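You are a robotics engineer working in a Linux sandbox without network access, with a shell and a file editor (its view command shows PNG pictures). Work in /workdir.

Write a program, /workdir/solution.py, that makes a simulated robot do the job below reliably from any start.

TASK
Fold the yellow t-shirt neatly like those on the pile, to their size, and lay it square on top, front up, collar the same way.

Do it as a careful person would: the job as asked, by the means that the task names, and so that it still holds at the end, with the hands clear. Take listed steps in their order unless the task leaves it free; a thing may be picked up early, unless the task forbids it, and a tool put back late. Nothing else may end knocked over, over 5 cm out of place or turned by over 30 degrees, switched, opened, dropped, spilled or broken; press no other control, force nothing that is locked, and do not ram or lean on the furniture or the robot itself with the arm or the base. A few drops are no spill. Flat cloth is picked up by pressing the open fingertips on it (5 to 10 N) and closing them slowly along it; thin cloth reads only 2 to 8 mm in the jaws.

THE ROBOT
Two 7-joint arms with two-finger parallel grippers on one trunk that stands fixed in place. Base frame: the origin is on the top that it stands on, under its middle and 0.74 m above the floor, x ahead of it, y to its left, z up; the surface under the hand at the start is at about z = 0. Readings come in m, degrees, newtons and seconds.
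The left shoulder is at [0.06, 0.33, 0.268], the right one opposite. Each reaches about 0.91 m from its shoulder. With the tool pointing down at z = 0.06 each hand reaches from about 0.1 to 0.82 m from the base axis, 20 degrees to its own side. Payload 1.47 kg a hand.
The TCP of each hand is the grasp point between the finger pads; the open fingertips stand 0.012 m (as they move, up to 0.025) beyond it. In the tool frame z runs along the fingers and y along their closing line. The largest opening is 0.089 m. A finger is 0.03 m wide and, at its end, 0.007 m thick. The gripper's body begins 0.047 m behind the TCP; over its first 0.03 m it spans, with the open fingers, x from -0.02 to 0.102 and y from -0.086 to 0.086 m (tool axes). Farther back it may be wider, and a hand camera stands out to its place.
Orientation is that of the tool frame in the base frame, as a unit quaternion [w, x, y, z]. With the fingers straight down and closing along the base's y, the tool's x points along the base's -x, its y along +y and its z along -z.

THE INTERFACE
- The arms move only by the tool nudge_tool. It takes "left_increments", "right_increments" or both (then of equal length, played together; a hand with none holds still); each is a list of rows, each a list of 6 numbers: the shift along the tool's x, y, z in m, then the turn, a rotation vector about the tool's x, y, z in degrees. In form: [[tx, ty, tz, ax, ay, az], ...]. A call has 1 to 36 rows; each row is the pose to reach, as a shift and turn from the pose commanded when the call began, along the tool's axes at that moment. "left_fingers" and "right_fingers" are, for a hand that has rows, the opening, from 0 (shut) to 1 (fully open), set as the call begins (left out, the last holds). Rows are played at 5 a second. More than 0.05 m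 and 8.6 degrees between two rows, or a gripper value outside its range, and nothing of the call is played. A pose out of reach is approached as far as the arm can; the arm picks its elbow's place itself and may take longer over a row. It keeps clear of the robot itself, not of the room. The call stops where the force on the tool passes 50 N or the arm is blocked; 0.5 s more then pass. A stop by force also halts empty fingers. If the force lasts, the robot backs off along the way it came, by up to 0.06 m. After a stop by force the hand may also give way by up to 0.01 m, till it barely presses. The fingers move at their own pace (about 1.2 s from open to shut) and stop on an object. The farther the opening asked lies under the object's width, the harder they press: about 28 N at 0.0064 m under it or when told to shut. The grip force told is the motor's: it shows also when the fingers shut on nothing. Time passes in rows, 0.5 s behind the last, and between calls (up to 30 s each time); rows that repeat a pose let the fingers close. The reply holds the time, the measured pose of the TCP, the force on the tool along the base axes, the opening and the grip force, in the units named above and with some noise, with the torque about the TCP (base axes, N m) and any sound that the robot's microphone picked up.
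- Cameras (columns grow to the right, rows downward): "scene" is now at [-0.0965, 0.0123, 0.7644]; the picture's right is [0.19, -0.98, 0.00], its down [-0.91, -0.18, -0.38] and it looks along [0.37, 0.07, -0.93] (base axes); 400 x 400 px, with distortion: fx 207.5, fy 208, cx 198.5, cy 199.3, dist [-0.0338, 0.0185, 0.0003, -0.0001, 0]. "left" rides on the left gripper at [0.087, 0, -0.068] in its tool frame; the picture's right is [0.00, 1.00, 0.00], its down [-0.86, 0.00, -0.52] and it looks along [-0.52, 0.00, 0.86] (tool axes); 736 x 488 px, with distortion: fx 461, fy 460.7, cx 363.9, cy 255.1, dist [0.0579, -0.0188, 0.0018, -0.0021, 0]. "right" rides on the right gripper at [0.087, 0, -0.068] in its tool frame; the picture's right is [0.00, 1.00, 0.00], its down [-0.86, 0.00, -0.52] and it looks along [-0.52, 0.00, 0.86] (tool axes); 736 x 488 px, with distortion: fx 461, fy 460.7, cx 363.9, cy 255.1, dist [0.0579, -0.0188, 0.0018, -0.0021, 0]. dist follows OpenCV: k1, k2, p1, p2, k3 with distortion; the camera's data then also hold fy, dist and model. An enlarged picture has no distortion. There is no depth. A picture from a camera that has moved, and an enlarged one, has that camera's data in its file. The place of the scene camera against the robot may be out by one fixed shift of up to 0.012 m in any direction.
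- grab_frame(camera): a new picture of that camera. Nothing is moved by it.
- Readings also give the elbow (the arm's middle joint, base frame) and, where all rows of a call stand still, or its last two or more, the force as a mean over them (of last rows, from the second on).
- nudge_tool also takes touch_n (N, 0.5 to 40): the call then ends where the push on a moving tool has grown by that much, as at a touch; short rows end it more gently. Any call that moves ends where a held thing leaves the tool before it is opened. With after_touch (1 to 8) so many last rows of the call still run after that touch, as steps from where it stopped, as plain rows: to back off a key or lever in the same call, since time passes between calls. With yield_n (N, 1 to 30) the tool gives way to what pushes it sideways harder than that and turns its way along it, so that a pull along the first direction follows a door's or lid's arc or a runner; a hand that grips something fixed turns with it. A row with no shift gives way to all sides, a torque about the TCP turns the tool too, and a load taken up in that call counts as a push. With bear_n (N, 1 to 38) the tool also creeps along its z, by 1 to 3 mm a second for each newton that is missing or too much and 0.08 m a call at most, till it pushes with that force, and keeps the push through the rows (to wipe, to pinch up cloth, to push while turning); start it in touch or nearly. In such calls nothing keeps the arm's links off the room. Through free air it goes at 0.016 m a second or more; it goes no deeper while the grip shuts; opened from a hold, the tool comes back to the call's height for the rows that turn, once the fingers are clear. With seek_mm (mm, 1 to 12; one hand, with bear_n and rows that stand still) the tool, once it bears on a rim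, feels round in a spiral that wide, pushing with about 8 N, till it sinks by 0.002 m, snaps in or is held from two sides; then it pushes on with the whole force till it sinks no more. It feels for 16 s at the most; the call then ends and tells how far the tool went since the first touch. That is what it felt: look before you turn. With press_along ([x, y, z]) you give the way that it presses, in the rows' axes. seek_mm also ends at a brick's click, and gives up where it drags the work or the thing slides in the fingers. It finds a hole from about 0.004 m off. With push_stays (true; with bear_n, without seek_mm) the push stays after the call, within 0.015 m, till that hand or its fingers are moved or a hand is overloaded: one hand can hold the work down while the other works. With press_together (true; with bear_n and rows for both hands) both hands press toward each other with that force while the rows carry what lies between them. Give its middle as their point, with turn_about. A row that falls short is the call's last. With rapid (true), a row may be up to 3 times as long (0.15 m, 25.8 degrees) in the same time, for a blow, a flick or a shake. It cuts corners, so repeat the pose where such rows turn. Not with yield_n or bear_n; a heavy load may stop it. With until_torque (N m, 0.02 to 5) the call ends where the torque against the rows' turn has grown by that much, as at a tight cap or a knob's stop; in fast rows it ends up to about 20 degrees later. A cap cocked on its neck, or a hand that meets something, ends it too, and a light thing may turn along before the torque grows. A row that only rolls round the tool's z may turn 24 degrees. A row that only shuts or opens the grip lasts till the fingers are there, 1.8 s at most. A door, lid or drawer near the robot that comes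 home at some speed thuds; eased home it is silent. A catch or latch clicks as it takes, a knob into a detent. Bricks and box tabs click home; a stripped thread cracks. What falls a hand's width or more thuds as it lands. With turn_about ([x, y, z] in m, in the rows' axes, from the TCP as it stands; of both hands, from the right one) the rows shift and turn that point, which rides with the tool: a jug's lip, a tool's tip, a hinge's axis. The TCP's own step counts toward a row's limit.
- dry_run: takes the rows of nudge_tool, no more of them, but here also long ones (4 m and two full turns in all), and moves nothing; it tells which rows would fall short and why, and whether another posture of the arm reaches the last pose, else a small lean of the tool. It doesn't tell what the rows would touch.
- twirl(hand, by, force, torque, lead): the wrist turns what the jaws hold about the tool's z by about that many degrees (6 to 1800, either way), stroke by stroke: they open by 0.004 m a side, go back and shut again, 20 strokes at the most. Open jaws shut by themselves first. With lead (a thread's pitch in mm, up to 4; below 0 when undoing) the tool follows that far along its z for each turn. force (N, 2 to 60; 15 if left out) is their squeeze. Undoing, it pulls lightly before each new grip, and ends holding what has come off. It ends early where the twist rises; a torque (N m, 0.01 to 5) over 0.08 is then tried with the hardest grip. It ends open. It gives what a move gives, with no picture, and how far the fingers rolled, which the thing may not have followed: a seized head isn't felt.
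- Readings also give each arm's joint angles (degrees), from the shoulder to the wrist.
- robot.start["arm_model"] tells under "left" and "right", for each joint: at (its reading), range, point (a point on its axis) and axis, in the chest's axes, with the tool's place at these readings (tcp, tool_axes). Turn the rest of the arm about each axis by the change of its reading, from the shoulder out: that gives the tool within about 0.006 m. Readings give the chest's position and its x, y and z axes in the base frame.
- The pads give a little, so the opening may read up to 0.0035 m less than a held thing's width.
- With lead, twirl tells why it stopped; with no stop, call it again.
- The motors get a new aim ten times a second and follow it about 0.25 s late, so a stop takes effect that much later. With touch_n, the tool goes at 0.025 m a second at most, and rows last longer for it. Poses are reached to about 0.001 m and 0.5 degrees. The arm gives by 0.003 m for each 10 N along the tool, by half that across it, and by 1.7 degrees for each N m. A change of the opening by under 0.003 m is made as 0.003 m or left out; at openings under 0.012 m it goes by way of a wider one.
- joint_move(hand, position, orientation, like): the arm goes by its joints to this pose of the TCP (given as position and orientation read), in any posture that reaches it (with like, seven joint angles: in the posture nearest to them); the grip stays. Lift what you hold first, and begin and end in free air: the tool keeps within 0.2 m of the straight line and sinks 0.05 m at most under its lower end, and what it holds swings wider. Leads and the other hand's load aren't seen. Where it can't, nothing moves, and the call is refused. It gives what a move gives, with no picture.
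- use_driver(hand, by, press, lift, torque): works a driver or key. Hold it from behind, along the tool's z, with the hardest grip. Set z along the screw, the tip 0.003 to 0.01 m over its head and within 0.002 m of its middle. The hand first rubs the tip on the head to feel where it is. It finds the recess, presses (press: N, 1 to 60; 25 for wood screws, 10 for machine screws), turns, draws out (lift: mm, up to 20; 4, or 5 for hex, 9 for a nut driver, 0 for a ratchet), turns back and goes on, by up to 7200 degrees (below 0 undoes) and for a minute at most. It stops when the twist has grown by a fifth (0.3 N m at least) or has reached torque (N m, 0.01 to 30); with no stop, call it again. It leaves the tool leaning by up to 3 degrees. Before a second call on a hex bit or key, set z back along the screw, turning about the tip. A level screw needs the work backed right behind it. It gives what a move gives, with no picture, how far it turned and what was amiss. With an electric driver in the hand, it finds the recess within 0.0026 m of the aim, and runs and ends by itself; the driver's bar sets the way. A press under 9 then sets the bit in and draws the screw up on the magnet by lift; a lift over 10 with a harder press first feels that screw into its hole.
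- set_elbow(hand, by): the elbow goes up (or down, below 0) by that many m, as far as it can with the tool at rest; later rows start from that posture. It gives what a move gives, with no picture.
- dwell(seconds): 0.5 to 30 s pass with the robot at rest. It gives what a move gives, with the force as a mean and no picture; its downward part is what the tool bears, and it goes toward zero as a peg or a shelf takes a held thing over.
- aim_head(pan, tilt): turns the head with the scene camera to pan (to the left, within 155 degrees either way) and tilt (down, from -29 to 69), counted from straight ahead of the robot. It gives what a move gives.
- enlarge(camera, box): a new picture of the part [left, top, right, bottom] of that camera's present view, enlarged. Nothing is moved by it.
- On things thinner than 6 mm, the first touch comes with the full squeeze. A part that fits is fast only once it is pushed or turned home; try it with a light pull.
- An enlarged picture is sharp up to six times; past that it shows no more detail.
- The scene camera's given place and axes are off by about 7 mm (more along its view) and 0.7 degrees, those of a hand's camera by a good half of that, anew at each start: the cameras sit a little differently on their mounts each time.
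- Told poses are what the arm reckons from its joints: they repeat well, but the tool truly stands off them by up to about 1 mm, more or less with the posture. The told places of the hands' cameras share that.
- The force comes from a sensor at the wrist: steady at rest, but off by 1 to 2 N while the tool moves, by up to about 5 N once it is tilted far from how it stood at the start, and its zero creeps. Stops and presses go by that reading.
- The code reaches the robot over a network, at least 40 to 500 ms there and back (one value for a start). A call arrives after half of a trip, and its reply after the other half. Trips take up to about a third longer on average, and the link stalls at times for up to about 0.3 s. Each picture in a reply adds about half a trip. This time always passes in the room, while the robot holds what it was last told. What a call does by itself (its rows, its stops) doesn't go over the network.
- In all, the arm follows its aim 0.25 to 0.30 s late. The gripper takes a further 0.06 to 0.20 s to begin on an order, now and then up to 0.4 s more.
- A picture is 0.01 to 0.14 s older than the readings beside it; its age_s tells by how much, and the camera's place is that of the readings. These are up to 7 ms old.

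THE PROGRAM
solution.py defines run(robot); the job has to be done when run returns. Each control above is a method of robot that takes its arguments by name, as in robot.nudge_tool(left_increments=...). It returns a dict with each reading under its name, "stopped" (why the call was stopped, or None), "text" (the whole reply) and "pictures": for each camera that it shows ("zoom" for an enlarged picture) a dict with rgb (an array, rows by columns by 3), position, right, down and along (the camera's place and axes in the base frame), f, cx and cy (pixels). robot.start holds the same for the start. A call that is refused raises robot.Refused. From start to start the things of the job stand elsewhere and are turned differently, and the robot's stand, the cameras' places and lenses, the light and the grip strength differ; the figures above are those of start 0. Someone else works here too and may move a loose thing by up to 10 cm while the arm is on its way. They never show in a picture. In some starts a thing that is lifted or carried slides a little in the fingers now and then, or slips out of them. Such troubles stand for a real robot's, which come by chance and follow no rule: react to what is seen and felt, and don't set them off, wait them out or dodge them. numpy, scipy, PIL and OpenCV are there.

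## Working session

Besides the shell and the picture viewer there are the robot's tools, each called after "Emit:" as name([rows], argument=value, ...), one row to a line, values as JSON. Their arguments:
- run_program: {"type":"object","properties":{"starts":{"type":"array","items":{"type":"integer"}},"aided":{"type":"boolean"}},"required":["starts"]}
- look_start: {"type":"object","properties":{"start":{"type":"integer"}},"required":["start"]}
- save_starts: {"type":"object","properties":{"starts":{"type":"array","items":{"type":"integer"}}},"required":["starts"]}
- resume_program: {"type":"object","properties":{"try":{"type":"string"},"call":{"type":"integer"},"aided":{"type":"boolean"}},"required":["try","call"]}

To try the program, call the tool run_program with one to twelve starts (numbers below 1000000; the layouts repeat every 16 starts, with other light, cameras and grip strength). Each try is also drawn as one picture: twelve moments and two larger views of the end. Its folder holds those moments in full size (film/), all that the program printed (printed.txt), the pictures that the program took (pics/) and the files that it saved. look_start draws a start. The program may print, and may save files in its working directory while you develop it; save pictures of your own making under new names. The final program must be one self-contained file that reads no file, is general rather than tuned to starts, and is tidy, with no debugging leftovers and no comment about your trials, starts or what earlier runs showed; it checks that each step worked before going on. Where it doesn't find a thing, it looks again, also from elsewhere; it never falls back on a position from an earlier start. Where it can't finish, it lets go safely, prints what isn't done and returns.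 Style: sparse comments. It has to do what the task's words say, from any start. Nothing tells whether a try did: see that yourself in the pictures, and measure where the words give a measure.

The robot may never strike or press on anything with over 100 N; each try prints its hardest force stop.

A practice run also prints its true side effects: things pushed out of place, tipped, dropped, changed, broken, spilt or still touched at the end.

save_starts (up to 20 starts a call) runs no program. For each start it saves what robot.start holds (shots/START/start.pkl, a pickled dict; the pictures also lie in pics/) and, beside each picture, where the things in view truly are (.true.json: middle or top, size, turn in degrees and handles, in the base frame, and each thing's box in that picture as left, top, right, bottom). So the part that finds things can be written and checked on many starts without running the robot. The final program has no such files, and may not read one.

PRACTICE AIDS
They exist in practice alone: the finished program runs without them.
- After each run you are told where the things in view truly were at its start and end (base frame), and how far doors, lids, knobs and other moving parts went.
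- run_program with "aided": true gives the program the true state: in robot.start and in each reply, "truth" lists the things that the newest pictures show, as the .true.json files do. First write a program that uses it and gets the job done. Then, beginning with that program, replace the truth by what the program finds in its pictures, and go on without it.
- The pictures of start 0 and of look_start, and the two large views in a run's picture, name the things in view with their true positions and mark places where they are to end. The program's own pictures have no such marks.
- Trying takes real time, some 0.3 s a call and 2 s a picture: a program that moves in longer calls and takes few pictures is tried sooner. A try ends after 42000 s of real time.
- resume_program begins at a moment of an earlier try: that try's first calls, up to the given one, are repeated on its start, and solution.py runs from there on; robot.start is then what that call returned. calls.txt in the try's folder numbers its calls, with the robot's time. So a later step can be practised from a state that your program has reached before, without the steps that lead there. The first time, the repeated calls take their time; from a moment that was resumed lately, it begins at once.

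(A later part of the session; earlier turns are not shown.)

Emit:
run_program(starts=[33,34,54,70,55,40,41,42,43,44,46,63], aided=true)

```text
start 33: the program ran to its end; ended at 294 s after 124 calls; force stops 0; side effects: none; picture: runs/016_start33/film.png
truly, at the start (base frame, m): yellow t-shirt middle [0.288, 0.033, 0.031], its own corners (two of the hem, then the upper outer ends) [[0.314, 0.054, 0.008], [0.288, 0.052, 0.001], [0.205, 0.096, 0.001], [0.346, -0.053, 0.002]], the middle of its top edge [0.252, 0.003, 0.002], 21% lying open; folded blue t-shirt middle [0.286, 0.284, 0.031], turned 76.0 degrees; folded green t-shirt middle [0.276, 0.284, 0.01], turned 73.0 degrees
truly, at the end (base frame, m): yellow t-shirt middle [0.3, 0.283, 0.056], its own corners (two of the hem, then the upper outer ends) [[0.224, 0.249, 0.045], [0.245, 0.326, 0.049], [0.213, 0.281, 0.051], [0.263, 0.298, 0.046]], the middle of its top edge [0.174, 0.315, 0.044], 30% lying open; folded blue t-shirt middle [0.286, 0.284, 0.031], turned 76.0 degrees; folded green t-shirt middle [0.276, 0.284, 0.01], turned 73.0 degrees
The shirt lies folded on the pile.

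start 34: the program ran to its end; ended at 223 s after 126 calls; force stops 0; side effects: none; picture: runs/016_start34/film.png
truly, at the start (base frame, m): yellow t-shirt middle [0.373, 0.003, 0.031], its own corners (two of the hem, then the upper outer ends) [[0.407, 0.001, 0.008], [0.386, 0.017, 0.001], [0.353, 0.105, 0.001], [0.358, -0.1, 0.002]], the middle of its top edge [0.326, 0.004, 0.002], 21% lying open; folded blue t-shirt middle [0.302, 0.289, 0.031], turned 74.0 degrees; folded green t-shirt middle [0.293, 0.288, 0.01], turned 71.0 degrees
truly, at the end (base frame, m): yellow t-shirt middle [0.319, 0.286, 0.059], its own corners (two of the hem, then the upper outer ends) [[0.247, 0.274, 0.059], [0.26, 0.36, 0.05], [0.252, 0.254, 0.065], [0.264, 0.275, 0.052]], the middle of its top edge [0.203, 0.328, 0.043], 28% lying open; folded blue t-shirt middle [0.302, 0.289, 0.031], turned 74.0 degrees; folded green t-shirt middle [0.293, 0.288, 0.01], turned 71.0 degrees
The shirt lies folded on the pile.

start 54: the program ran to its end; ended at 224 s after 101 calls; force stops 0; side effects: none; picture: runs/016_start54/film.png
truly, at the start (base frame, m): yellow t-shirt middle [0.294, -0.147, 0.031], its own corners (two of the hem, then the upper outer ends) [[0.282, -0.179, 0.008], [0.304, -0.163, 0.001], [0.397, -0.156, 0.001], [0.199, -0.104, 0.002]], the middle of its top edge [0.308, -0.102, 0.002], 21% lying open; folded blue t-shirt middle [0.412, -0.389, 0.031], turned -59.0 degrees; folded green t-shirt middle [0.419, -0.382, 0.01], turned -62.0 degrees
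truly, at the end (base frame, m): yellow t-shirt middle [0.397, -0.405, 0.058], its own corners (two of the hem, then the upper outer ends) [[0.413, -0.33, 0.043], [0.459, -0.418, 0.054], [0.464, -0.344, 0.043], [0.416, -0.375, 0.052]], the middle of its top edge [0.496, -0.331, 0.043], 29% lying open; folded blue t-shirt middle [0.412, -0.389, 0.031], turned -59.0 degrees; folded green t-shirt middle [0.419, -0.382, 0.01], turned -62.0 degrees
The shirt lies folded on the pile.

start 70: the program ran to its end; ended at 190 s after 101 calls; force stops 0; side effects: none; picture: runs/016_start70/film.png
truly, at the start (base frame, m): yellow t-shirt middle [0.294, -0.147, 0.031], its own corners (two of the hem, then the upper outer ends) [[0.282, -0.179, 0.008], [0.304, -0.163, 0.001], [0.397, -0.156, 0.001], [0.199, -0.104, 0.002]], the middle of its top edge [0.308, -0.102, 0.002], 21% lying open; folded blue t-shirt middle [0.412, -0.389, 0.031], turned -59.0 degrees; folded green t-shirt middle [0.419, -0.382, 0.01], turned -62.0 degrees
truly, at the end (base frame, m): yellow t-shirt middle [0.398, -0.404, 0.058], its own corners (two of the hem, then the upper outer ends) [[0.415, -0.333, 0.05], [0.486, -0.387, 0.048], [0.438, -0.347, 0.043], [0.422, -0.37, 0.05]], the middle of its top edge [0.497, -0.341, 0.043], 29% lying open; folded blue t-shirt middle [0.412, -0.389, 0.031], turned -59.0 degrees; folded green t-shirt middle [0.419, -0.382, 0.01], turned -62.0 degrees
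The shirt lies folded on the pile.

start 55: the program ran to its end; ended at 225 s after 111 calls; force stops 0; side effects: none; picture: runs/016_start55/film.png
truly, at the start (base frame, m): yellow t-shirt middle [0.196, -0.092, 0.031], its own corners (two of the hem, then the upper outer ends) [[0.176, -0.12, 0.008], [0.201, -0.11, 0.001], [0.293, -0.129, 0.001], [0.116, -0.026, 0.002]], the middle of its top edge [0.222, -0.053, 0.002], 21% lying open; folded blue t-shirt middle [0.377, -0.327, 0.031], turned -27.0 degrees; folded green t-shirt middle [0.376, -0.313, 0.01], turned -29.0 degrees
truly, at the end (base frame, m): yellow t-shirt middle [0.373, -0.348, 0.055], its own corners (two of the hem, then the upper outer ends) [[0.359, -0.269, 0.047], [0.479, -0.314, 0.048], [0.37, -0.302, 0.047], [0.432, -0.298, 0.053]], the middle of its top edge [0.419, -0.233, 0.043], 30% lying open; folded blue t-shirt middle [0.377, -0.327, 0.031], turned -27.0 degrees; folded green t-shirt middle [0.376, -0.313, 0.01], turned -29.0 degrees
The shirt lies folded on the pile.

start 40: the program ran to its end; ended at 256 s after 120 calls; force stops 0; side effects: none; picture: runs/016_start40/film.png
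truly, at the start (base frame, m): yellow t-shirt middle [0.304, -0.205, 0.031], its own corners (two of the hem, then the upper outer ends) [[0.338, -0.199, 0.008], [0.313, -0.188, 0.001], [0.26, -0.111, 0.001], [0.316, -0.308, 0.002]], the middle of its top edge [0.259, -0.216, 0.002], 21% lying open; folded blue t-shirt middle [0.335, 0.12, 0.031], turned 58.0 degrees; folded green t-shirt middle [0.327, 0.118, 0.01], turned 55.0 degrees
truly, at the end (base frame, m): yellow t-shirt middle [0.344, 0.112, 0.055], its own corners (two of the hem, then the upper outer ends) [[0.255, 0.107, 0.046], [0.309, 0.195, 0.046], [0.268, 0.104, 0.062], [0.303, 0.167, 0.048]], the middle of its top edge [0.244, 0.184, 0.043], 30% lying open; folded blue t-shirt middle [0.335, 0.12, 0.031], turned 58.0 degrees; folded green t-shirt middle [0.327, 0.118, 0.01], turned 55.0 degrees
The shirt lies folded on the pile.

start 41: the program ran to its end; ended at 244 s after 125 calls; force stops 0; side effects: none; picture: runs/016_start41/film.png
truly, at the start (base frame, m): yellow t-shirt middle [0.211, -0.177, 0.031], its own corners (two of the hem, then the upper outer ends) [[0.243, -0.165, 0.008], [0.217, -0.159, 0.001], [0.15, -0.094, 0.001], [0.242, -0.276, 0.002]], the middle of its top edge [0.168, -0.196, 0.002], 22% lying open; folded blue t-shirt middle [0.233, 0.129, 0.031], turned 78.0 degrees; folded green t-shirt middle [0.223, 0.131, 0.01], turned 76.0 degrees
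truly, at the end (base frame, m): yellow t-shirt middle [0.248, 0.126, 0.056], its own corners (two of the hem, then the upper outer ends) [[0.164, 0.091, 0.05], [0.193, 0.21, 0.046], [0.171, 0.121, 0.055], [0.216, 0.149, 0.046]], the middle of its top edge [0.127, 0.141, 0.043], 30% lying open; folded blue t-shirt middle [0.233, 0.129, 0.031], turned 78.0 degrees; folded green t-shirt middle [0.223, 0.131, 0.01], turned 76.0 degrees
The shirt lies folded on the pile.

start 42: the program ran to its end; ended at 252 s after 126 calls; force stops 0; side effects: none; picture: runs/016_start42/film.png
truly, at the start (base frame, m): yellow t-shirt middle [0.281, 0.013, 0.031], its own corners (two of the hem, then the upper outer ends) [[0.314, 0.023, 0.008], [0.288, 0.031, 0.001], [0.227, 0.102, 0.001], [0.304, -0.088, 0.002]], the middle of its top edge [0.237, -0.001, 0.002], 21% lying open; folded blue t-shirt middle [0.293, 0.267, 0.031], turned 109.0 degrees; folded green t-shirt middle [0.284, 0.257, 0.01], turned 106.0 degrees
truly, at the end (base frame, m): yellow t-shirt middle [0.303, 0.272, 0.055], its own corners (two of the hem, then the upper outer ends) [[0.236, 0.226, 0.046], [0.218, 0.311, 0.053], [0.249, 0.234, 0.06], [0.229, 0.275, 0.046]], the middle of its top edge [0.19, 0.235, 0.043], 29% lying open; folded blue t-shirt middle [0.293, 0.267, 0.031], turned 109.0 degrees; folded green t-shirt middle [0.284, 0.257, 0.01], turned 106.0 degrees
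The shirt lies folded on the pile.

start 43: the program ran to its end; ended at 241 s after 132 calls; force stops 0; side effects: none; picture: runs/016_start43/film.png
truly, at the start (base frame, m): yellow t-shirt middle [0.306, -0.014, 0.031], its own corners (two of the hem, then the upper outer ends) [[0.339, -0.012, 0.008], [0.316, 0.002, 0.001], [0.272, 0.084, 0.001], [0.306, -0.118, 0.002]], the middle of its top edge [0.259, -0.019, 0.002], 22% lying open; folded blue t-shirt middle [0.301, 0.326, 0.031], turned 92.0 degrees; folded green t-shirt middle [0.291, 0.321, 0.01], turned 90.0 degrees
truly, at the end (base frame, m): yellow t-shirt middle [0.313, 0.329, 0.056], its own corners (two of the hem, then the upper outer ends) [[0.254, 0.265, 0.044], [0.245, 0.373, 0.052], [0.228, 0.336, 0.043], [0.246, 0.334, 0.047]], the middle of its top edge [0.188, 0.328, 0.043], 31% lying open; folded blue t-shirt middle [0.302, 0.326, 0.031], turned 92.0 degrees; folded green t-shirt middle [0.291, 0.321, 0.01], turned 90.0 degrees
The shirt lies folded on the pile.

start 44: the program ran to its end; ended at 244 s after 140 calls; force stops 0; side effects: none; picture: runs/016_start44/film.png
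truly, at the start (base frame, m): yellow t-shirt middle [0.267, -0.053, 0.031], its own corners (two of the hem, then the upper outer ends) [[0.299, -0.04, 0.008], [0.273, -0.034, 0.001], [0.206, 0.032, 0.001], [0.297, -0.152, 0.002]], the middle of its top edge [0.224, -0.071, 0.002], 21% lying open; folded blue t-shirt middle [0.281, 0.277, 0.031], turned 92.0 degrees; folded green t-shirt middle [0.271, 0.272, 0.01], turned 90.0 degrees
truly, at the end (base frame, m): yellow t-shirt middle [0.296, 0.282, 0.055], its own corners (two of the hem, then the upper outer ends) [[0.218, 0.232, 0.044], [0.225, 0.346, 0.049], [0.216, 0.264, 0.049], [0.259, 0.269, 0.047]], the middle of its top edge [0.175, 0.272, 0.043], 29% lying open; folded blue t-shirt middle [0.281, 0.277, 0.031], turned 92.0 degrees; folded green t-shirt middle [0.271, 0.272, 0.01], turned 90.0 degrees
The shirt lies folded on the pile.

start 46: the program ran to its end; ended at 282 s after 143 calls; force stops 0; side effects: none; picture: runs/016_start46/film.png
truly, at the start (base frame, m): yellow t-shirt middle [0.288, -0.154, 0.031], its own corners (two of the hem, then the upper outer ends) [[0.32, -0.143, 0.008], [0.295, -0.136, 0.001], [0.233, -0.065, 0.001], [0.312, -0.254, 0.002]], the middle of its top edge [0.244, -0.169, 0.002], 21% lying open; folded blue t-shirt middle [0.273, 0.079, 0.031], turned 113.0 degrees; folded green t-shirt middle [0.266, 0.071, 0.01], turned 110.0 degrees
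truly, at the end (base frame, m): yellow t-shirt middle [0.286, 0.09, 0.055], its own corners (two of the hem, then the upper outer ends) [[0.229, 0.018, 0.047], [0.191, 0.103, 0.045], [0.227, 0.036, 0.045], [0.245, 0.079, 0.053]], the middle of its top edge [0.176, 0.037, 0.043], 31% lying open; folded blue t-shirt middle [0.274, 0.084, 0.031], turned 111.0 degrees; folded green t-shirt middle [0.266, 0.075, 0.01], turned 109.0 degrees
spread did not work: the cloth is not in the fingers
The shirt lies folded on the pile.

start 63: the program ran to its end; ended at 260 s after 112 calls; force stops 0; side effects: none; picture: runs/016_start63/film.png
truly, at the start (base frame, m): yellow t-shirt middle [0.291, 0.259, 0.031], its own corners (two of the hem, then the upper outer ends) [[0.258, 0.25, 0.008], [0.283, 0.242, 0.001], [0.343, 0.17, 0.001], [0.27, 0.361, 0.002]], the middle of its top edge [0.336, 0.274, 0.002], 22% lying open; folded blue t-shirt middle [0.264, -0.048, 0.031], turned -74.0 degrees; folded green t-shirt middle [0.274, -0.036, 0.01], turned -77.0 degrees
truly, at the end (base frame, m): yellow t-shirt middle [0.245, -0.054, 0.057], its own corners (two of the hem, then the upper outer ends) [[0.295, 0.041, 0.051], [0.312, -0.07, 0.051], [0.288, -0.045, 0.047], [0.321, -0.088, 0.062]], the middle of its top edge [0.358, -0.005, 0.043], 28% lying open; folded blue t-shirt middle [0.264, -0.048, 0.031], turned -74.0 degrees; folded green t-shirt middle [0.274, -0.036, 0.01], turned -77.0 degrees
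The shirt lies folded on the pile.
```

```bash
cd /workdir; ls runs | tail -14; grep -H "FLAWS\|TROUBLE\|MOVED" runs/016_*/log.txt | cut -c1-200; cat dev/ends.py
```

```text
015_start8
015_start9
016_start33
016_start34
016_start40
016_start41
016_start42
016_start43
016_start44
016_start46
016_start54
016_start55
016_start63
016_start70
runs/016_start33/log.txt:FLAWS flat [7.136 1.2   7.2   0.516] strip [0.16  1.031 0.283 2.925]
runs/016_start33/log.txt:FLAWS flat [0.455 0.12  0.133 0.277] strip [4.302 2.526 0.357 0.196]
runs/016_start33/log.txt:FLAWS flat [7.136 7.    7.833 2.564] strip [0.594 0.156 0.217 0.307]
runs/016_start33/log.txt:FLAWS packet [0.296 0.123 0.375 0.402 0.031]
runs/016_start34/log.txt:FLAWS flat [7.136 1.12  6.167 0.105] strip [0.086 5.697 4.955 0.607]
runs/016_start34/log.txt:FLAWS flat [0.545 0.2   0.133 0.022] strip [4.145 1.029 0.389 0.089]
runs/016_start34/log.txt:FLAWS flat [7.136 7.    7.833 2.329] strip [0.516 0.08  0.455 0.371]
runs/016_start34/log.txt:FLAWS packet [0.514 0.494 0.214 0.381 0.179]
runs/016_start40/log.txt:FLAWS flat [7.136 1.04  6.167 0.303] strip [0.696 3.169 1.783 2.862]
runs/016_start40/log.txt:FLAWS flat [0.409 0.12  0.233 0.027] strip [4.247 1.771 0.374 0.21 ]
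runs/016_start40/log.txt:FLAWS flat [7.136 7.    7.833 2.571] strip [0.423 0.201 0.446 0.454]
runs/016_start40/log.txt:FLAWS packet [0.491 0.683 0.432 0.282 0.227]
runs/016_start41/log.txt:FLAWS flat [7.136 0.96  6.167 0.424] strip [0.578 1.297 0.236 3.088]
runs/016_start41/log.txt:FLAWS flat [0.364 0.04  0.067 0.094] strip [4.31  1.676 0.296 0.141]
runs/016_start41/log.txt:FLAWS flat [7.136 7.    7.833 2.398] strip [0.409 0.289 0.347 0.162]
runs/016_start41/log.txt:FLAWS packet [0.377 0.35  0.357 0.306 0.012]
runs/016_start42/log.txt:FLAWS flat [0.591 0.04  0.033 0.172] strip [4.093 1.421 0.189 0.179]
runs/016_start42/log.txt:FLAWS flat [7.136 7.    7.833 2.757] strip [0.52  0.268 0.284 0.289]
runs/016_start42/log.txt:FLAWS packet [0.441 0.645 0.432 0.412 0.313]
runs/016_start43/log.txt:FLAWS flat [7.136 1.    6.1   0.67 ] strip [0.603 0.941 0.475 3.456]
runs/016_start43/log.txt:FLAWS flat [0.273 0.2   0.    0.318] strip [4.286 1.469 0.296 0.229]
runs/016_start43/log.txt:FLAWS flat [7.136 7.    7.833 2.712] strip [0.438 0.191 0.268 0.397]
runs/016_start43/log.txt:FLAWS packet [0.564 0.768 0.401 0.421 0.161]
runs/016_start44/log.txt:FLAWS flat [0.364 0.2   0.133 0.346] strip [4.141 1.274 0.268 0.242]
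runs/016_start44/log.txt:FLAWS flat [7.136 7.    7.833 2.549] strip [0.395 0.291 0.313 0.076]
runs/016_start44/log.txt:FLAWS packet [0.704 0.629 0.366 0.443 0.236]
runs/016_start46/log.txt:TROUBLE spread Trouble('the cloth is not in the fingers')
runs/016_start46/log.txt:FLAWS flat [7.136 0.92  6.9   0.7  ] strip [0.183 5.539 4.726 1.041]
runs/016_start46/log.txt:FLAWS flat [0.318 0.2   0.2   0.113] strip [4.003 1.061 0.112 0.061]
runs/016_start46/log.txt:FLAWS flat [7.136 7.    7.833 2.285] strip [0.479 0.25  0.362 0.414]
runs/016_start46/log.txt:FLAWS packet [0.491 0.456 0.391 0.399 0.041]
runs/016_start54/log.txt:FLAWS flat [0.636 0.32  0.1   0.358] strip [4.239 1.437 0.134 0.068]
runs/016_start54/log.txt:FLAWS flat [7.136 7.    7.833 3.978] strip [0.566 0.133 0.301 0.034]
runs/016_start54/log.txt:FLAWS packet [0.822 0.388 0.121 0.346 0.055]
runs/016_start55/log.txt:FLAWS flat [0.227 0.12  0.067 0.119] strip [4.289 1.668 0.148 0.155]
runs/016_start55/log.txt:FLAWS flat [7.136 7.    7.833 3.565] strip [0.466 0.133 0.105 0.273]
runs/016_start55/log.txt:FLAWS packet [0.722 0.765 0.133 0.356 0.588]
runs/016_start63/log.txt:FLAWS flat [0.364 0.32  0.133 0.112] strip [4.281 2.092 0.271 0.096]
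runs/016_start63/log.txt:FLAWS flat [7.136 7.    7.833 3.425] strip [0.677 0.585 0.065 0.653]
runs/016_start63/log.txt:FLAWS packet [0.489 0.528 0.015 0.24  0.004]
runs/016_start70/log.txt:FLAWS flat [0.364 0.12  0.033 0.072] strip [4.194 1.672 0.079 0.1  ]
runs/016_start70/log.txt:FLAWS flat [7.136 7.    7.833 3.648] strip [0.556 0.172 0.296 0.345]
runs/016_start70/log.txt:FLAWS packet [0.457 0.434 0.093 0.258 0.46 ]
"""ends.py run starts: the packet in the true pile's frame"""
import sys,pickle,numpy as np
exec(''.join(open('/workdir/dev/'+f).read() for f in ('p1.py','p2.py','p3.py')))
np.set_printoptions(precision=3,suppress=True,linewidth=200)
for n in sys.argv[2:]:
    try: D=pickle.load(open(f'/workdir/runs/{sys.argv[1]}_start{n}/data.pkl','rb'))
    except Exception: continue
    for L in D['looks']:
        if not L['tag'].startswith('end') or not L['truth']: continue
        T=L['truth']; B=T['blue']; Y=T['yellow']
        if n==sys.argv[2]: print(B,Y)
        h=B['yaw']+90 if 'yaw' in B else B['turn']+90
        F=Frame(B['centre'][:2],h); loc=lambda p:np.array(F.local(np.array(p)[...,:2])).T
        c=loc(Y['corners']); 
        P=Frame(*L['pile'][:2])
        print(n,'across',np.array([c[:,0].min(),c[:,0].max()]),'down',np.array([c[:,1].min(),c[:,1].max()]),'neck',loc(Y['neck']),'top',Y['top_z'],'hem',loc(Y['own_corners'])[:2].ravel(),'| seen pile neck',loc(P.neck),'turn %.1f'%wrap(P.heading-h),np.array(L['pile'][2:]))
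```

```bash
cd /workdir; python3 dev/ends.py 016 33 34 54 70 55 40 41 42 43 44 46 63; cat dev/rect.py
```

```text
{'name': 'folded blue t-shirt', 'centre': [0.286, 0.284, 0.031], 'size': [0.189, 0.229, 0.021], 'yaw': 76.0, 'tilt': 0, 'foot_top_z': [0.021, 0.042]} {'name': 'yellow t-shirt', 'centre': [0.3, 0.283, 0.056], 'corners': [[0.414, 0.339, 0.059], [0.219, 0.412, 0.035], [0.17, 0.228, 0.052], [0.372, 0.18, 0.045]], 'top_z': 0.079, 'own_corners': [[0.224, 0.249, 0.045], [0.245, 0.326, 0.049], [0.213, 0.281, 0.051], [0.263, 0.298, 0.046]], 'lies_open': 0.3, 'neck': [0.174, 0.315, 0.044]}
33 across [-0.108  0.082] down [-0.099  0.111] neck [-0.003 -0.116] top 0.079 hem [ 0.049 -0.052 -0.031 -0.05 ] | seen pile neck [ 0.001 -0.113] turn 0.9 [0.189 0.228]
34 across [-0.099  0.086] down [-0.097  0.111] neck [-0.01  -0.106] top 0.082 hem [ 0.03  -0.049 -0.057 -0.06 ] | seen pile neck [-0.    -0.115] turn 0.6 [0.189 0.227]
54 across [-0.107  0.08 ] down [-0.096  0.119] neck [ 0.006 -0.102] top 0.082 hem [ 0.05  -0.031 -0.049 -0.025] | seen pile neck [-0.001 -0.111] turn 0.7 [0.19  0.228]
70 across [-0.1    0.079] down [-0.095  0.117] neck [-0.003 -0.098] top 0.083 hem [ 0.046 -0.031 -0.036 -0.064] | seen pile neck [ 0.    -0.111] turn 1.1 [0.19  0.227]
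55 across [-0.096  0.103] down [-0.101  0.117] neck [ 0.005 -0.103] top 0.085 hem [ 0.042 -0.044 -0.085 -0.058] | seen pile neck [-0.001 -0.113] turn 1.2 [0.19  0.228]
40 across [-0.095  0.111] down [-0.102  0.112] neck [-0.006 -0.111] top 0.079 hem [ 0.053 -0.061 -0.05  -0.062] | seen pile neck [ 0.001 -0.114] turn 0.9 [0.188 0.228]
41 across [-0.09  0.1 ] down [-0.103  0.114] neck [ 0.01  -0.106] top 0.077 hem [ 0.052 -0.06  -0.071 -0.056] | seen pile neck [ 0.002 -0.114] turn 1.2 [0.189 0.228]
42 across [-0.087  0.102] down [-0.107  0.11 ] neck [-0.003 -0.108] top 0.077 hem [ 0.02  -0.067 -0.066 -0.057] | seen pile neck [ 0.001 -0.116] turn 0.8 [0.189 0.229]
43 across [-0.111  0.084] down [-0.1    0.113] neck [-0.006 -0.114] top 0.083 hem [ 0.059 -0.05  -0.049 -0.055] | seen pile neck [ 0.002 -0.113] turn 1.0 [0.188 0.228]
44 across [-0.11   0.086] down [-0.104  0.113] neck [ 0.001 -0.106] top 0.076 hem [ 0.043 -0.065 -0.071 -0.054] | seen pile neck [ 0.002 -0.112] turn 0.8 [0.189 0.229]
46 across [-0.109  0.079] down [-0.116  0.115] neck [ 0.009 -0.108] top 0.076 hem [ 0.045 -0.066 -0.047 -0.071] | seen pile neck [ 0.003 -0.115] turn 1.2 [0.191 0.229]
63 across [-0.084  0.094] down [-0.098  0.114] neck [ 0.015 -0.102] top 0.081 hem [ 0.077 -0.054 -0.034 -0.04 ] | seen pile neck [-0.001 -0.112] turn 0.2 [0.189 0.228]
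"""rect.py run 'start:tag' ... : top views in the shirt's frame, 5 cm ticks"""
import sys,pickle,cv2,numpy as np
exec(''.join(open('/workdir/dev/'+f).read() for f in ('p1.py','p2.py','p3.py')))
a=sys.argv[1:]; cols=4; S=480; out='/tmp/m.png'
if '-c' in a: i=a.index('-c'); cols=int(a[i+1]); del a[i:i+2]
if '-w' in a: i=a.index('-w'); S=int(a[i+1]); del a[i:i+2]
if '-o' in a: i=a.index('-o'); out=a[i+1]; del a[i:i+2]
ims=[]
for item in a[1:]:
  ns,tags=item.split(':')
  for n in ns.split(','):
    D=pickle.load(open(f'/workdir/runs/{a[0]}_start{n}/data.pkl','rb'))
    for L in D['looks']:
        if not any(L['tag'].startswith(t) for t in tags.split(',')) or L['picture'] is None: continue
        if L['tag'].startswith('end') or L['tag'].startswith('on pile'):
            F=Frame(*L['pile'][:2]); half=0.17; c=0.11; z=0.06
        elif L.get('frame') is None: continue
        else: F=Frame(*L['frame']); half=0.27; c=0.21; z=0.005
        t=np.linspace(-half,half,S); U,V=np.meshgrid(-t,t+c)
        im=sample(L['picture'],joined(F.at(U,V),z)).copy()
        px=lambda u,v:(int((half-u)/2/half*S),int((v-c+half)/2/half*S))
        for u in np.arange(-0.25,0.26,0.05):
            for v in np.arange(-0.05,0.5,0.05): cv2.circle(im,px(u,v),1,(0,0,255),-1)
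        cv2.drawMarker(im,px(0,0),(255,0,0),0,12)
        if z>0.01: cv2.rectangle(im,px(0.0945,-0.005),px(-0.0945,0.224),(255,0,0),1)
        Y=(L['truth'] or {}).get('yellow')
        if Y:
            for p in Y['own_corners']: cv2.circle(im,px(*F.local(np.array(p[:2]))),3,(0,150,0),-1)
        cv2.putText(im,f"{n} {L['tag']}",(3,14),0,0.5,(255,0,0),1); ims.append(im)
ims+=[0*ims[0]]*(-len(ims)%cols)
cv2.imwrite(out,np.vstack([np.hstack(ims[i:i+cols]) for i in range(0,len(ims),cols)])[...,::-1])
```

```bash
cd /workdir; python3 dev/rect.py 016 "33,34,54,70,55,40,41,42,43,44,46,63:end" -w 450 -c 4
```

```text
(no output)
```

View /tmp/m.png

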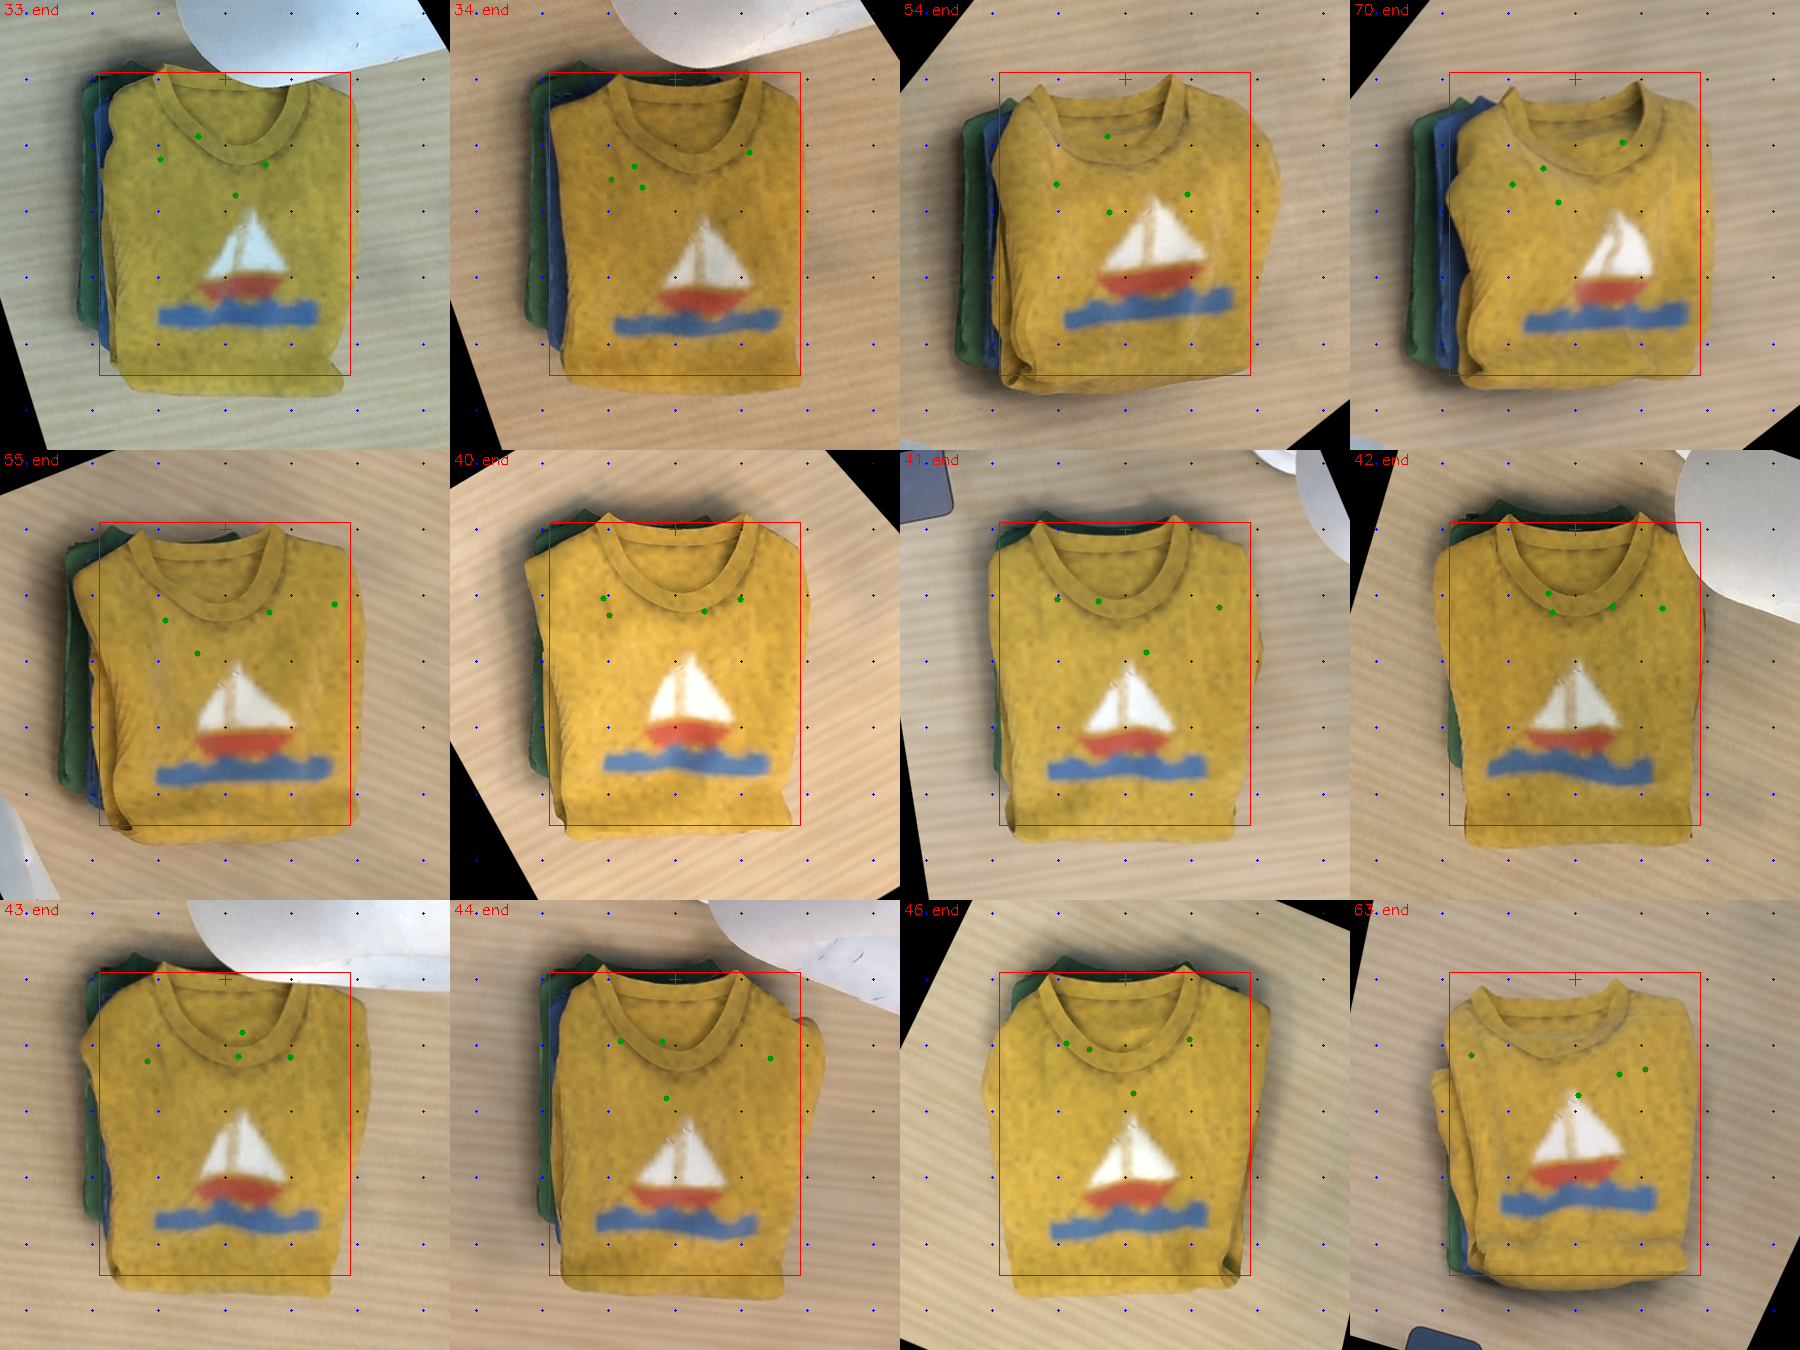

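View /workdir/runs/016_start70/film.png

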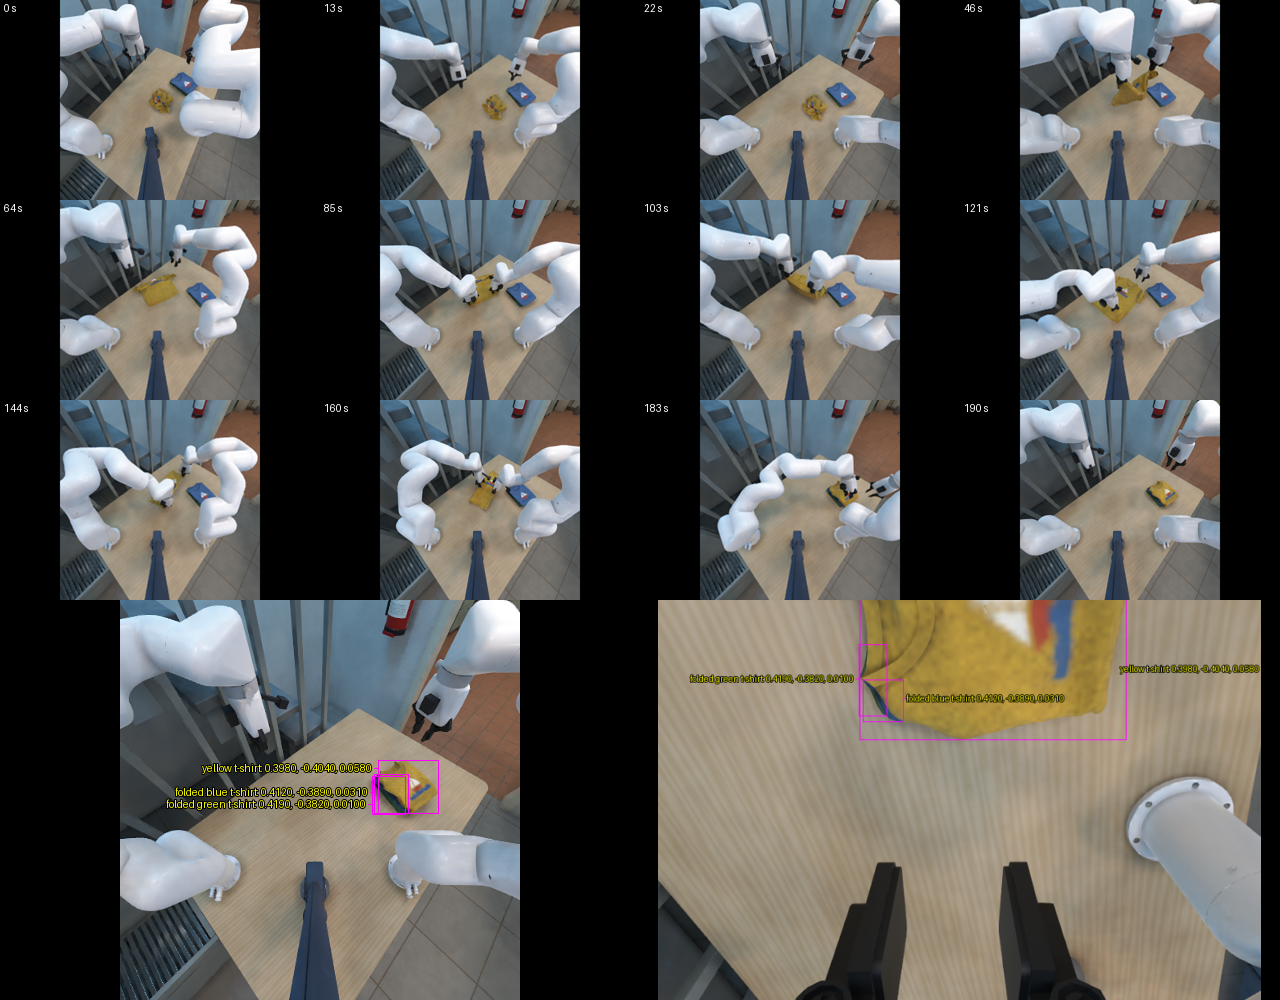

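```bash
cd /workdir; ls runs/016_start70/film; cat dev/hng.py; python3 dev/hng.py 016 33 34 54 70 55 40 41 42 43 44 46 63; grep -n "PLAN\|FAULTS\|SHORT\|STEP\|TAUT" runs/016_start46/log.txt | cut -c1-250
```

```text
00_0s.png
01_13s.png
02_22s.png
03_46s.png
04_64s.png
05_85s.png
06_103s.png
07_121s.png
08_144s.png
09_160s.png
10_183s.png
11_190s.png
"""hng.py run starts: leans during the last carry, in the hands' line frame (out = fingers point away from the other hand)"""
import sys,pickle,numpy as np
exec(''.join(open('/workdir/dev/'+f).read() for f in ('p1.py','p2.py','p3.py')))
np.set_printoptions(precision=3,suppress=True,linewidth=250)
class R: start=None
def poses(s):
    a=Arms(R,None); a.state=s; return np.array(list(a.poses().values()))
for n in sys.argv[2:]:
    D=pickle.load(open(f'/workdir/runs/{sys.argv[1]}_start{n}/data.pkl','rb'))
    C=D['calls']; E=[l for l in D['looks'] if l['tag']=='end'][-1]
    k=max(i for i,c in enumerate(C) if c[1].get('left_fingers')==0 or c[1].get('right_fingers')==0)
    r=min(i for i,c in enumerate(C) if i>k and c[1].get('left_fingers'))
    B=E['truth']['blue']; P=Frame(B['centre'][:2],B['yaw']+90)
    o=np.argsort(-P.local(poses(C[r][2])[:,:2])[0]); s=''
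    for c in C[k:r]:
        if c[0]!='nudge_tool': continue
        q=poses(c[2])[o]; a=(q[0,:2]-q[1,:2]); d=norm(a); a/=d; up=-left_of(a); yaw=wrap(q[:,3]-angle(a),180)
        s+=' | z%.2f out %d %d back %d %d yaw %d %d'%(q[0,2],q[0,4:]@a,-q[1,4:]@a,*(q[:,4:]@up),*yaw)
    print(n,'hem',np.sort(P.local(np.array(E['truth']['yellow']['own_corners'])[:2,:2])[0])[::-1],'t %.0f'%(C[r][2]['time_s']-C[k][2]['time_s']),s)
33 hem [ 0.049 -0.031] t 35  | z0.01 out 0 0 back 0 0 yaw 0 1 | z0.31 out -6 -7 back 1 1 yaw 5 1 | z0.31 out -6 -6 back 0 6 yaw 16 0 | z0.31 out -6 -7 back 0 15 yaw 16 0 | z0.31 out -6 -7 back 0 23 yaw 17 1 | z0.31 out -6 -7 back 0 29 yaw 16 1 | z0.31 out -6 -8 back 0 28 yaw 16 1 | z0.23 out -4 -7 back 10 26 yaw 14 0 | z0.06 out -7 -6 back 0 1 yaw 0 0
34 hem [ 0.03  -0.057] t 24  | z0.00 out 0 0 back 0 0 yaw 0 0 | z0.31 out -6 -7 back 1 1 yaw 10 0 | z0.31 out -6 -7 back 1 8 yaw 16 0 | z0.31 out -6 -7 back 0 19 yaw 17 0 | z0.31 out -8 -7 back 0 24 yaw 18 0 | z0.31 out -8 -7 back 0 24 yaw 18 0 | z0.23 out -3 -7 back 11 21 yaw 16 1 | z0.06 out -7 -6 back 0 3 yaw 0 0
54 hem [ 0.05  -0.049] t 20  | z0.01 out -14 -11 back 0 0 yaw 0 1 | z0.30 out -19 -7 back 13 -4 yaw 0 1 | z0.30 out -19 -7 back 13 -4 yaw 0 1 | z0.06 out -9 -8 back -17 17 yaw 3 -2
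70 hem [ 0.046 -0.036] t 16  | z0.01 out -14 -11 back 0 0 yaw 0 0 | z0.30 out -19 -7 back 8 -12 yaw 0 0 | z0.30 out -19 -7 back 8 -12 yaw 0 0 | z0.07 out -7 -6 back -25 26 yaw 1 0
55 hem [ 0.042 -0.085] t 23  | z0.01 out -14 -13 back 0 0 yaw 0 0 | z0.30 out -7 -7 back -24 27 yaw 2 0 | z0.31 out -7 -7 back -24 27 yaw 1 0 | z0.31 out -7 -7 back -24 27 yaw 1 0 | z0.06 out -7 -6 back -24 27 yaw 1 0
40 hem [ 0.053 -0.05 ] t 25  | z0.01 out -10 10 back 0 -2 yaw 0 -8 | z0.31 out -4 -8 back 16 -7 yaw 7 -8 | z0.31 out -3 -7 back 13 0 yaw 14 -8 | z0.31 out -5 -6 back 2 1 yaw 25 -8 | z0.31 out -6 -6 back 1 9 yaw 26 -8 | z0.31 out -6 -5 back 1 9 yaw 26 -8 | z0.06 out -6 -6 back 0 0 yaw 2 -9
41 hem [ 0.052 -0.071] t 25  | z0.01 out 0 0 back 0 0 yaw 10 1 | z0.31 out 1 -7 back 29 0 yaw 16 2 | z0.31 out 3 -6 back 23 0 yaw 21 2 | z0.31 out -5 -8 back 2 38 yaw 16 1 | z0.31 out -5 -8 back 2 38 yaw 16 1 | z0.23 out -5 -8 back 3 34 yaw 14 2 | z0.06 out -6 -7 back 0 0 yaw 9 1
42 hem [ 0.02  -0.066] t 26  | z0.00 out 0 0 back 0 0 yaw 2 1 | z0.31 out -6 -7 back 5 2 yaw 1 0 | z0.31 out -6 -7 back 0 28 yaw 1 1 | z0.31 out -6 -7 back 0 41 yaw 2 1 | z0.31 out -6 -7 back 0 41 yaw 2 1 | z0.23 out -6 -8 back 0 37 yaw 2 1 | z0.06 out -6 -7 back 0 4 yaw 2 1
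43 hem [ 0.059 -0.049] t 23  | z0.01 out -12 -12 back 0 0 yaw 1 0 | z0.31 out -8 -8 back 24 -4 yaw -2 4 | z0.31 out -8 -7 back -17 25 yaw 3 0 | z0.31 out -7 -7 back -18 27 yaw 1 0 | z0.31 out -8 -8 back -13 28 yaw 2 0 | z0.31 out -8 -8 back -13 28 yaw 2 0 | z0.06 out -8 -7 back 20 -18 yaw 0 5
44 hem [ 0.043 -0.071] t 24  | z0.01 out -7 -19 back 0 0 yaw 2 1 | z0.30 out -7 -7 back -22 26 yaw 2 0 | z0.31 out -7 -7 back -19 27 yaw 2 0 | z0.31 out -8 -8 back -17 30 yaw 3 1 | z0.31 out -7 -7 back -13 35 yaw 2 0 | z0.31 out -7 -7 back -13 36 yaw 2 1 | z0.06 out -9 -8 back 18 -14 yaw 0 7
46 hem [ 0.045 -0.047] t 27  | z0.01 out -10 11 back 0 -2 yaw 0 -11 | z0.31 out -6 -6 back 18 0 yaw 1 -10 | z0.31 out -6 -6 back 14 2 yaw 1 -10 | z0.31 out -6 2 back 0 29 yaw 1 -13 | z0.31 out -6 2 back 0 29 yaw 1 -13 | z0.23 out -6 0 back 0 29 yaw 0 -13 | z0.15 out -7 -4 back 0 12 yaw 1 -10 | z0.06 out -6 -6 back 0 3 yaw 0 -10
63 hem [ 0.077 -0.034] t 19  | z0.01 out -14 -11 back 1 0 yaw 1 1 | z0.31 out -9 -10 back -12 10 yaw 1 5 | z0.30 out -9 -10 back -12 10 yaw 1 5 | z0.15 out -7 -9 back -16 7 yaw -6 9 | z0.06 out -13 -12 back 7 -5 yaw -20 0
32:STEP spread
36:PLAN cost 0.009 [ 0.304 -0.143  0.    42.022  0.223] {'left': -89, 'right': -90} [ 0.3  -0.32] -180.0 -1.0 crowd 0.000 cpu 0.9
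99:STEP spread
103:PLAN cost 0.010 [ 0.3   -0.148  0.    46.099  0.229] {'left': -89, 'right': -90} [ 0.3  -0.32] -180.0 -1.0 crowd 0.000 cpu 0.9
128:TAUT from 0.226 to 0.405 pull 1.5
146:STEP by_hem
147:PLAN cost 0.418 [ 0.461 -0.298  0.     5.91   0.232] {'left': 0, 'right': 0} [ 0.46 -0.42] -70.0 1.0 crowd 0.067 cpu 1.6
222:STEP tuck
223:PLAN cost 0.312 [ 0.339 -0.28   0.    18.424  0.362] {'left': -90, 'right': 90} [ 0.36 -0.24] -180.0 -1.0 crowd 0.004 cpu 1.5
224:PLAN cost 0.258 [ 0.485 -0.231  0.    18.424  0.365] {'left': -90, 'right': 89} [ 0.48 -0.26] 20.0 1.0 crowd 0.000 cpu 1.5
249:TAUT from 0.366 to 0.395 pull 1.8
270:STEP stack
271:PLAN cost 0.210 [  0.424  -0.291   0.    -69.773   0.13 ] {'left': 90, 'right': -90} [0.358 0.118] 22.18365502623513 1.0 crowd 0.000 cpu 0.0
296:   SHORT left [ 0.001  0.001 -0.006 -0.008 -0.139  0.523] left joints allow a turn about the tool's z of: [280.0, -90.0] | right joints allow a turn about the tool's z of: [110.0, -360.0]
```

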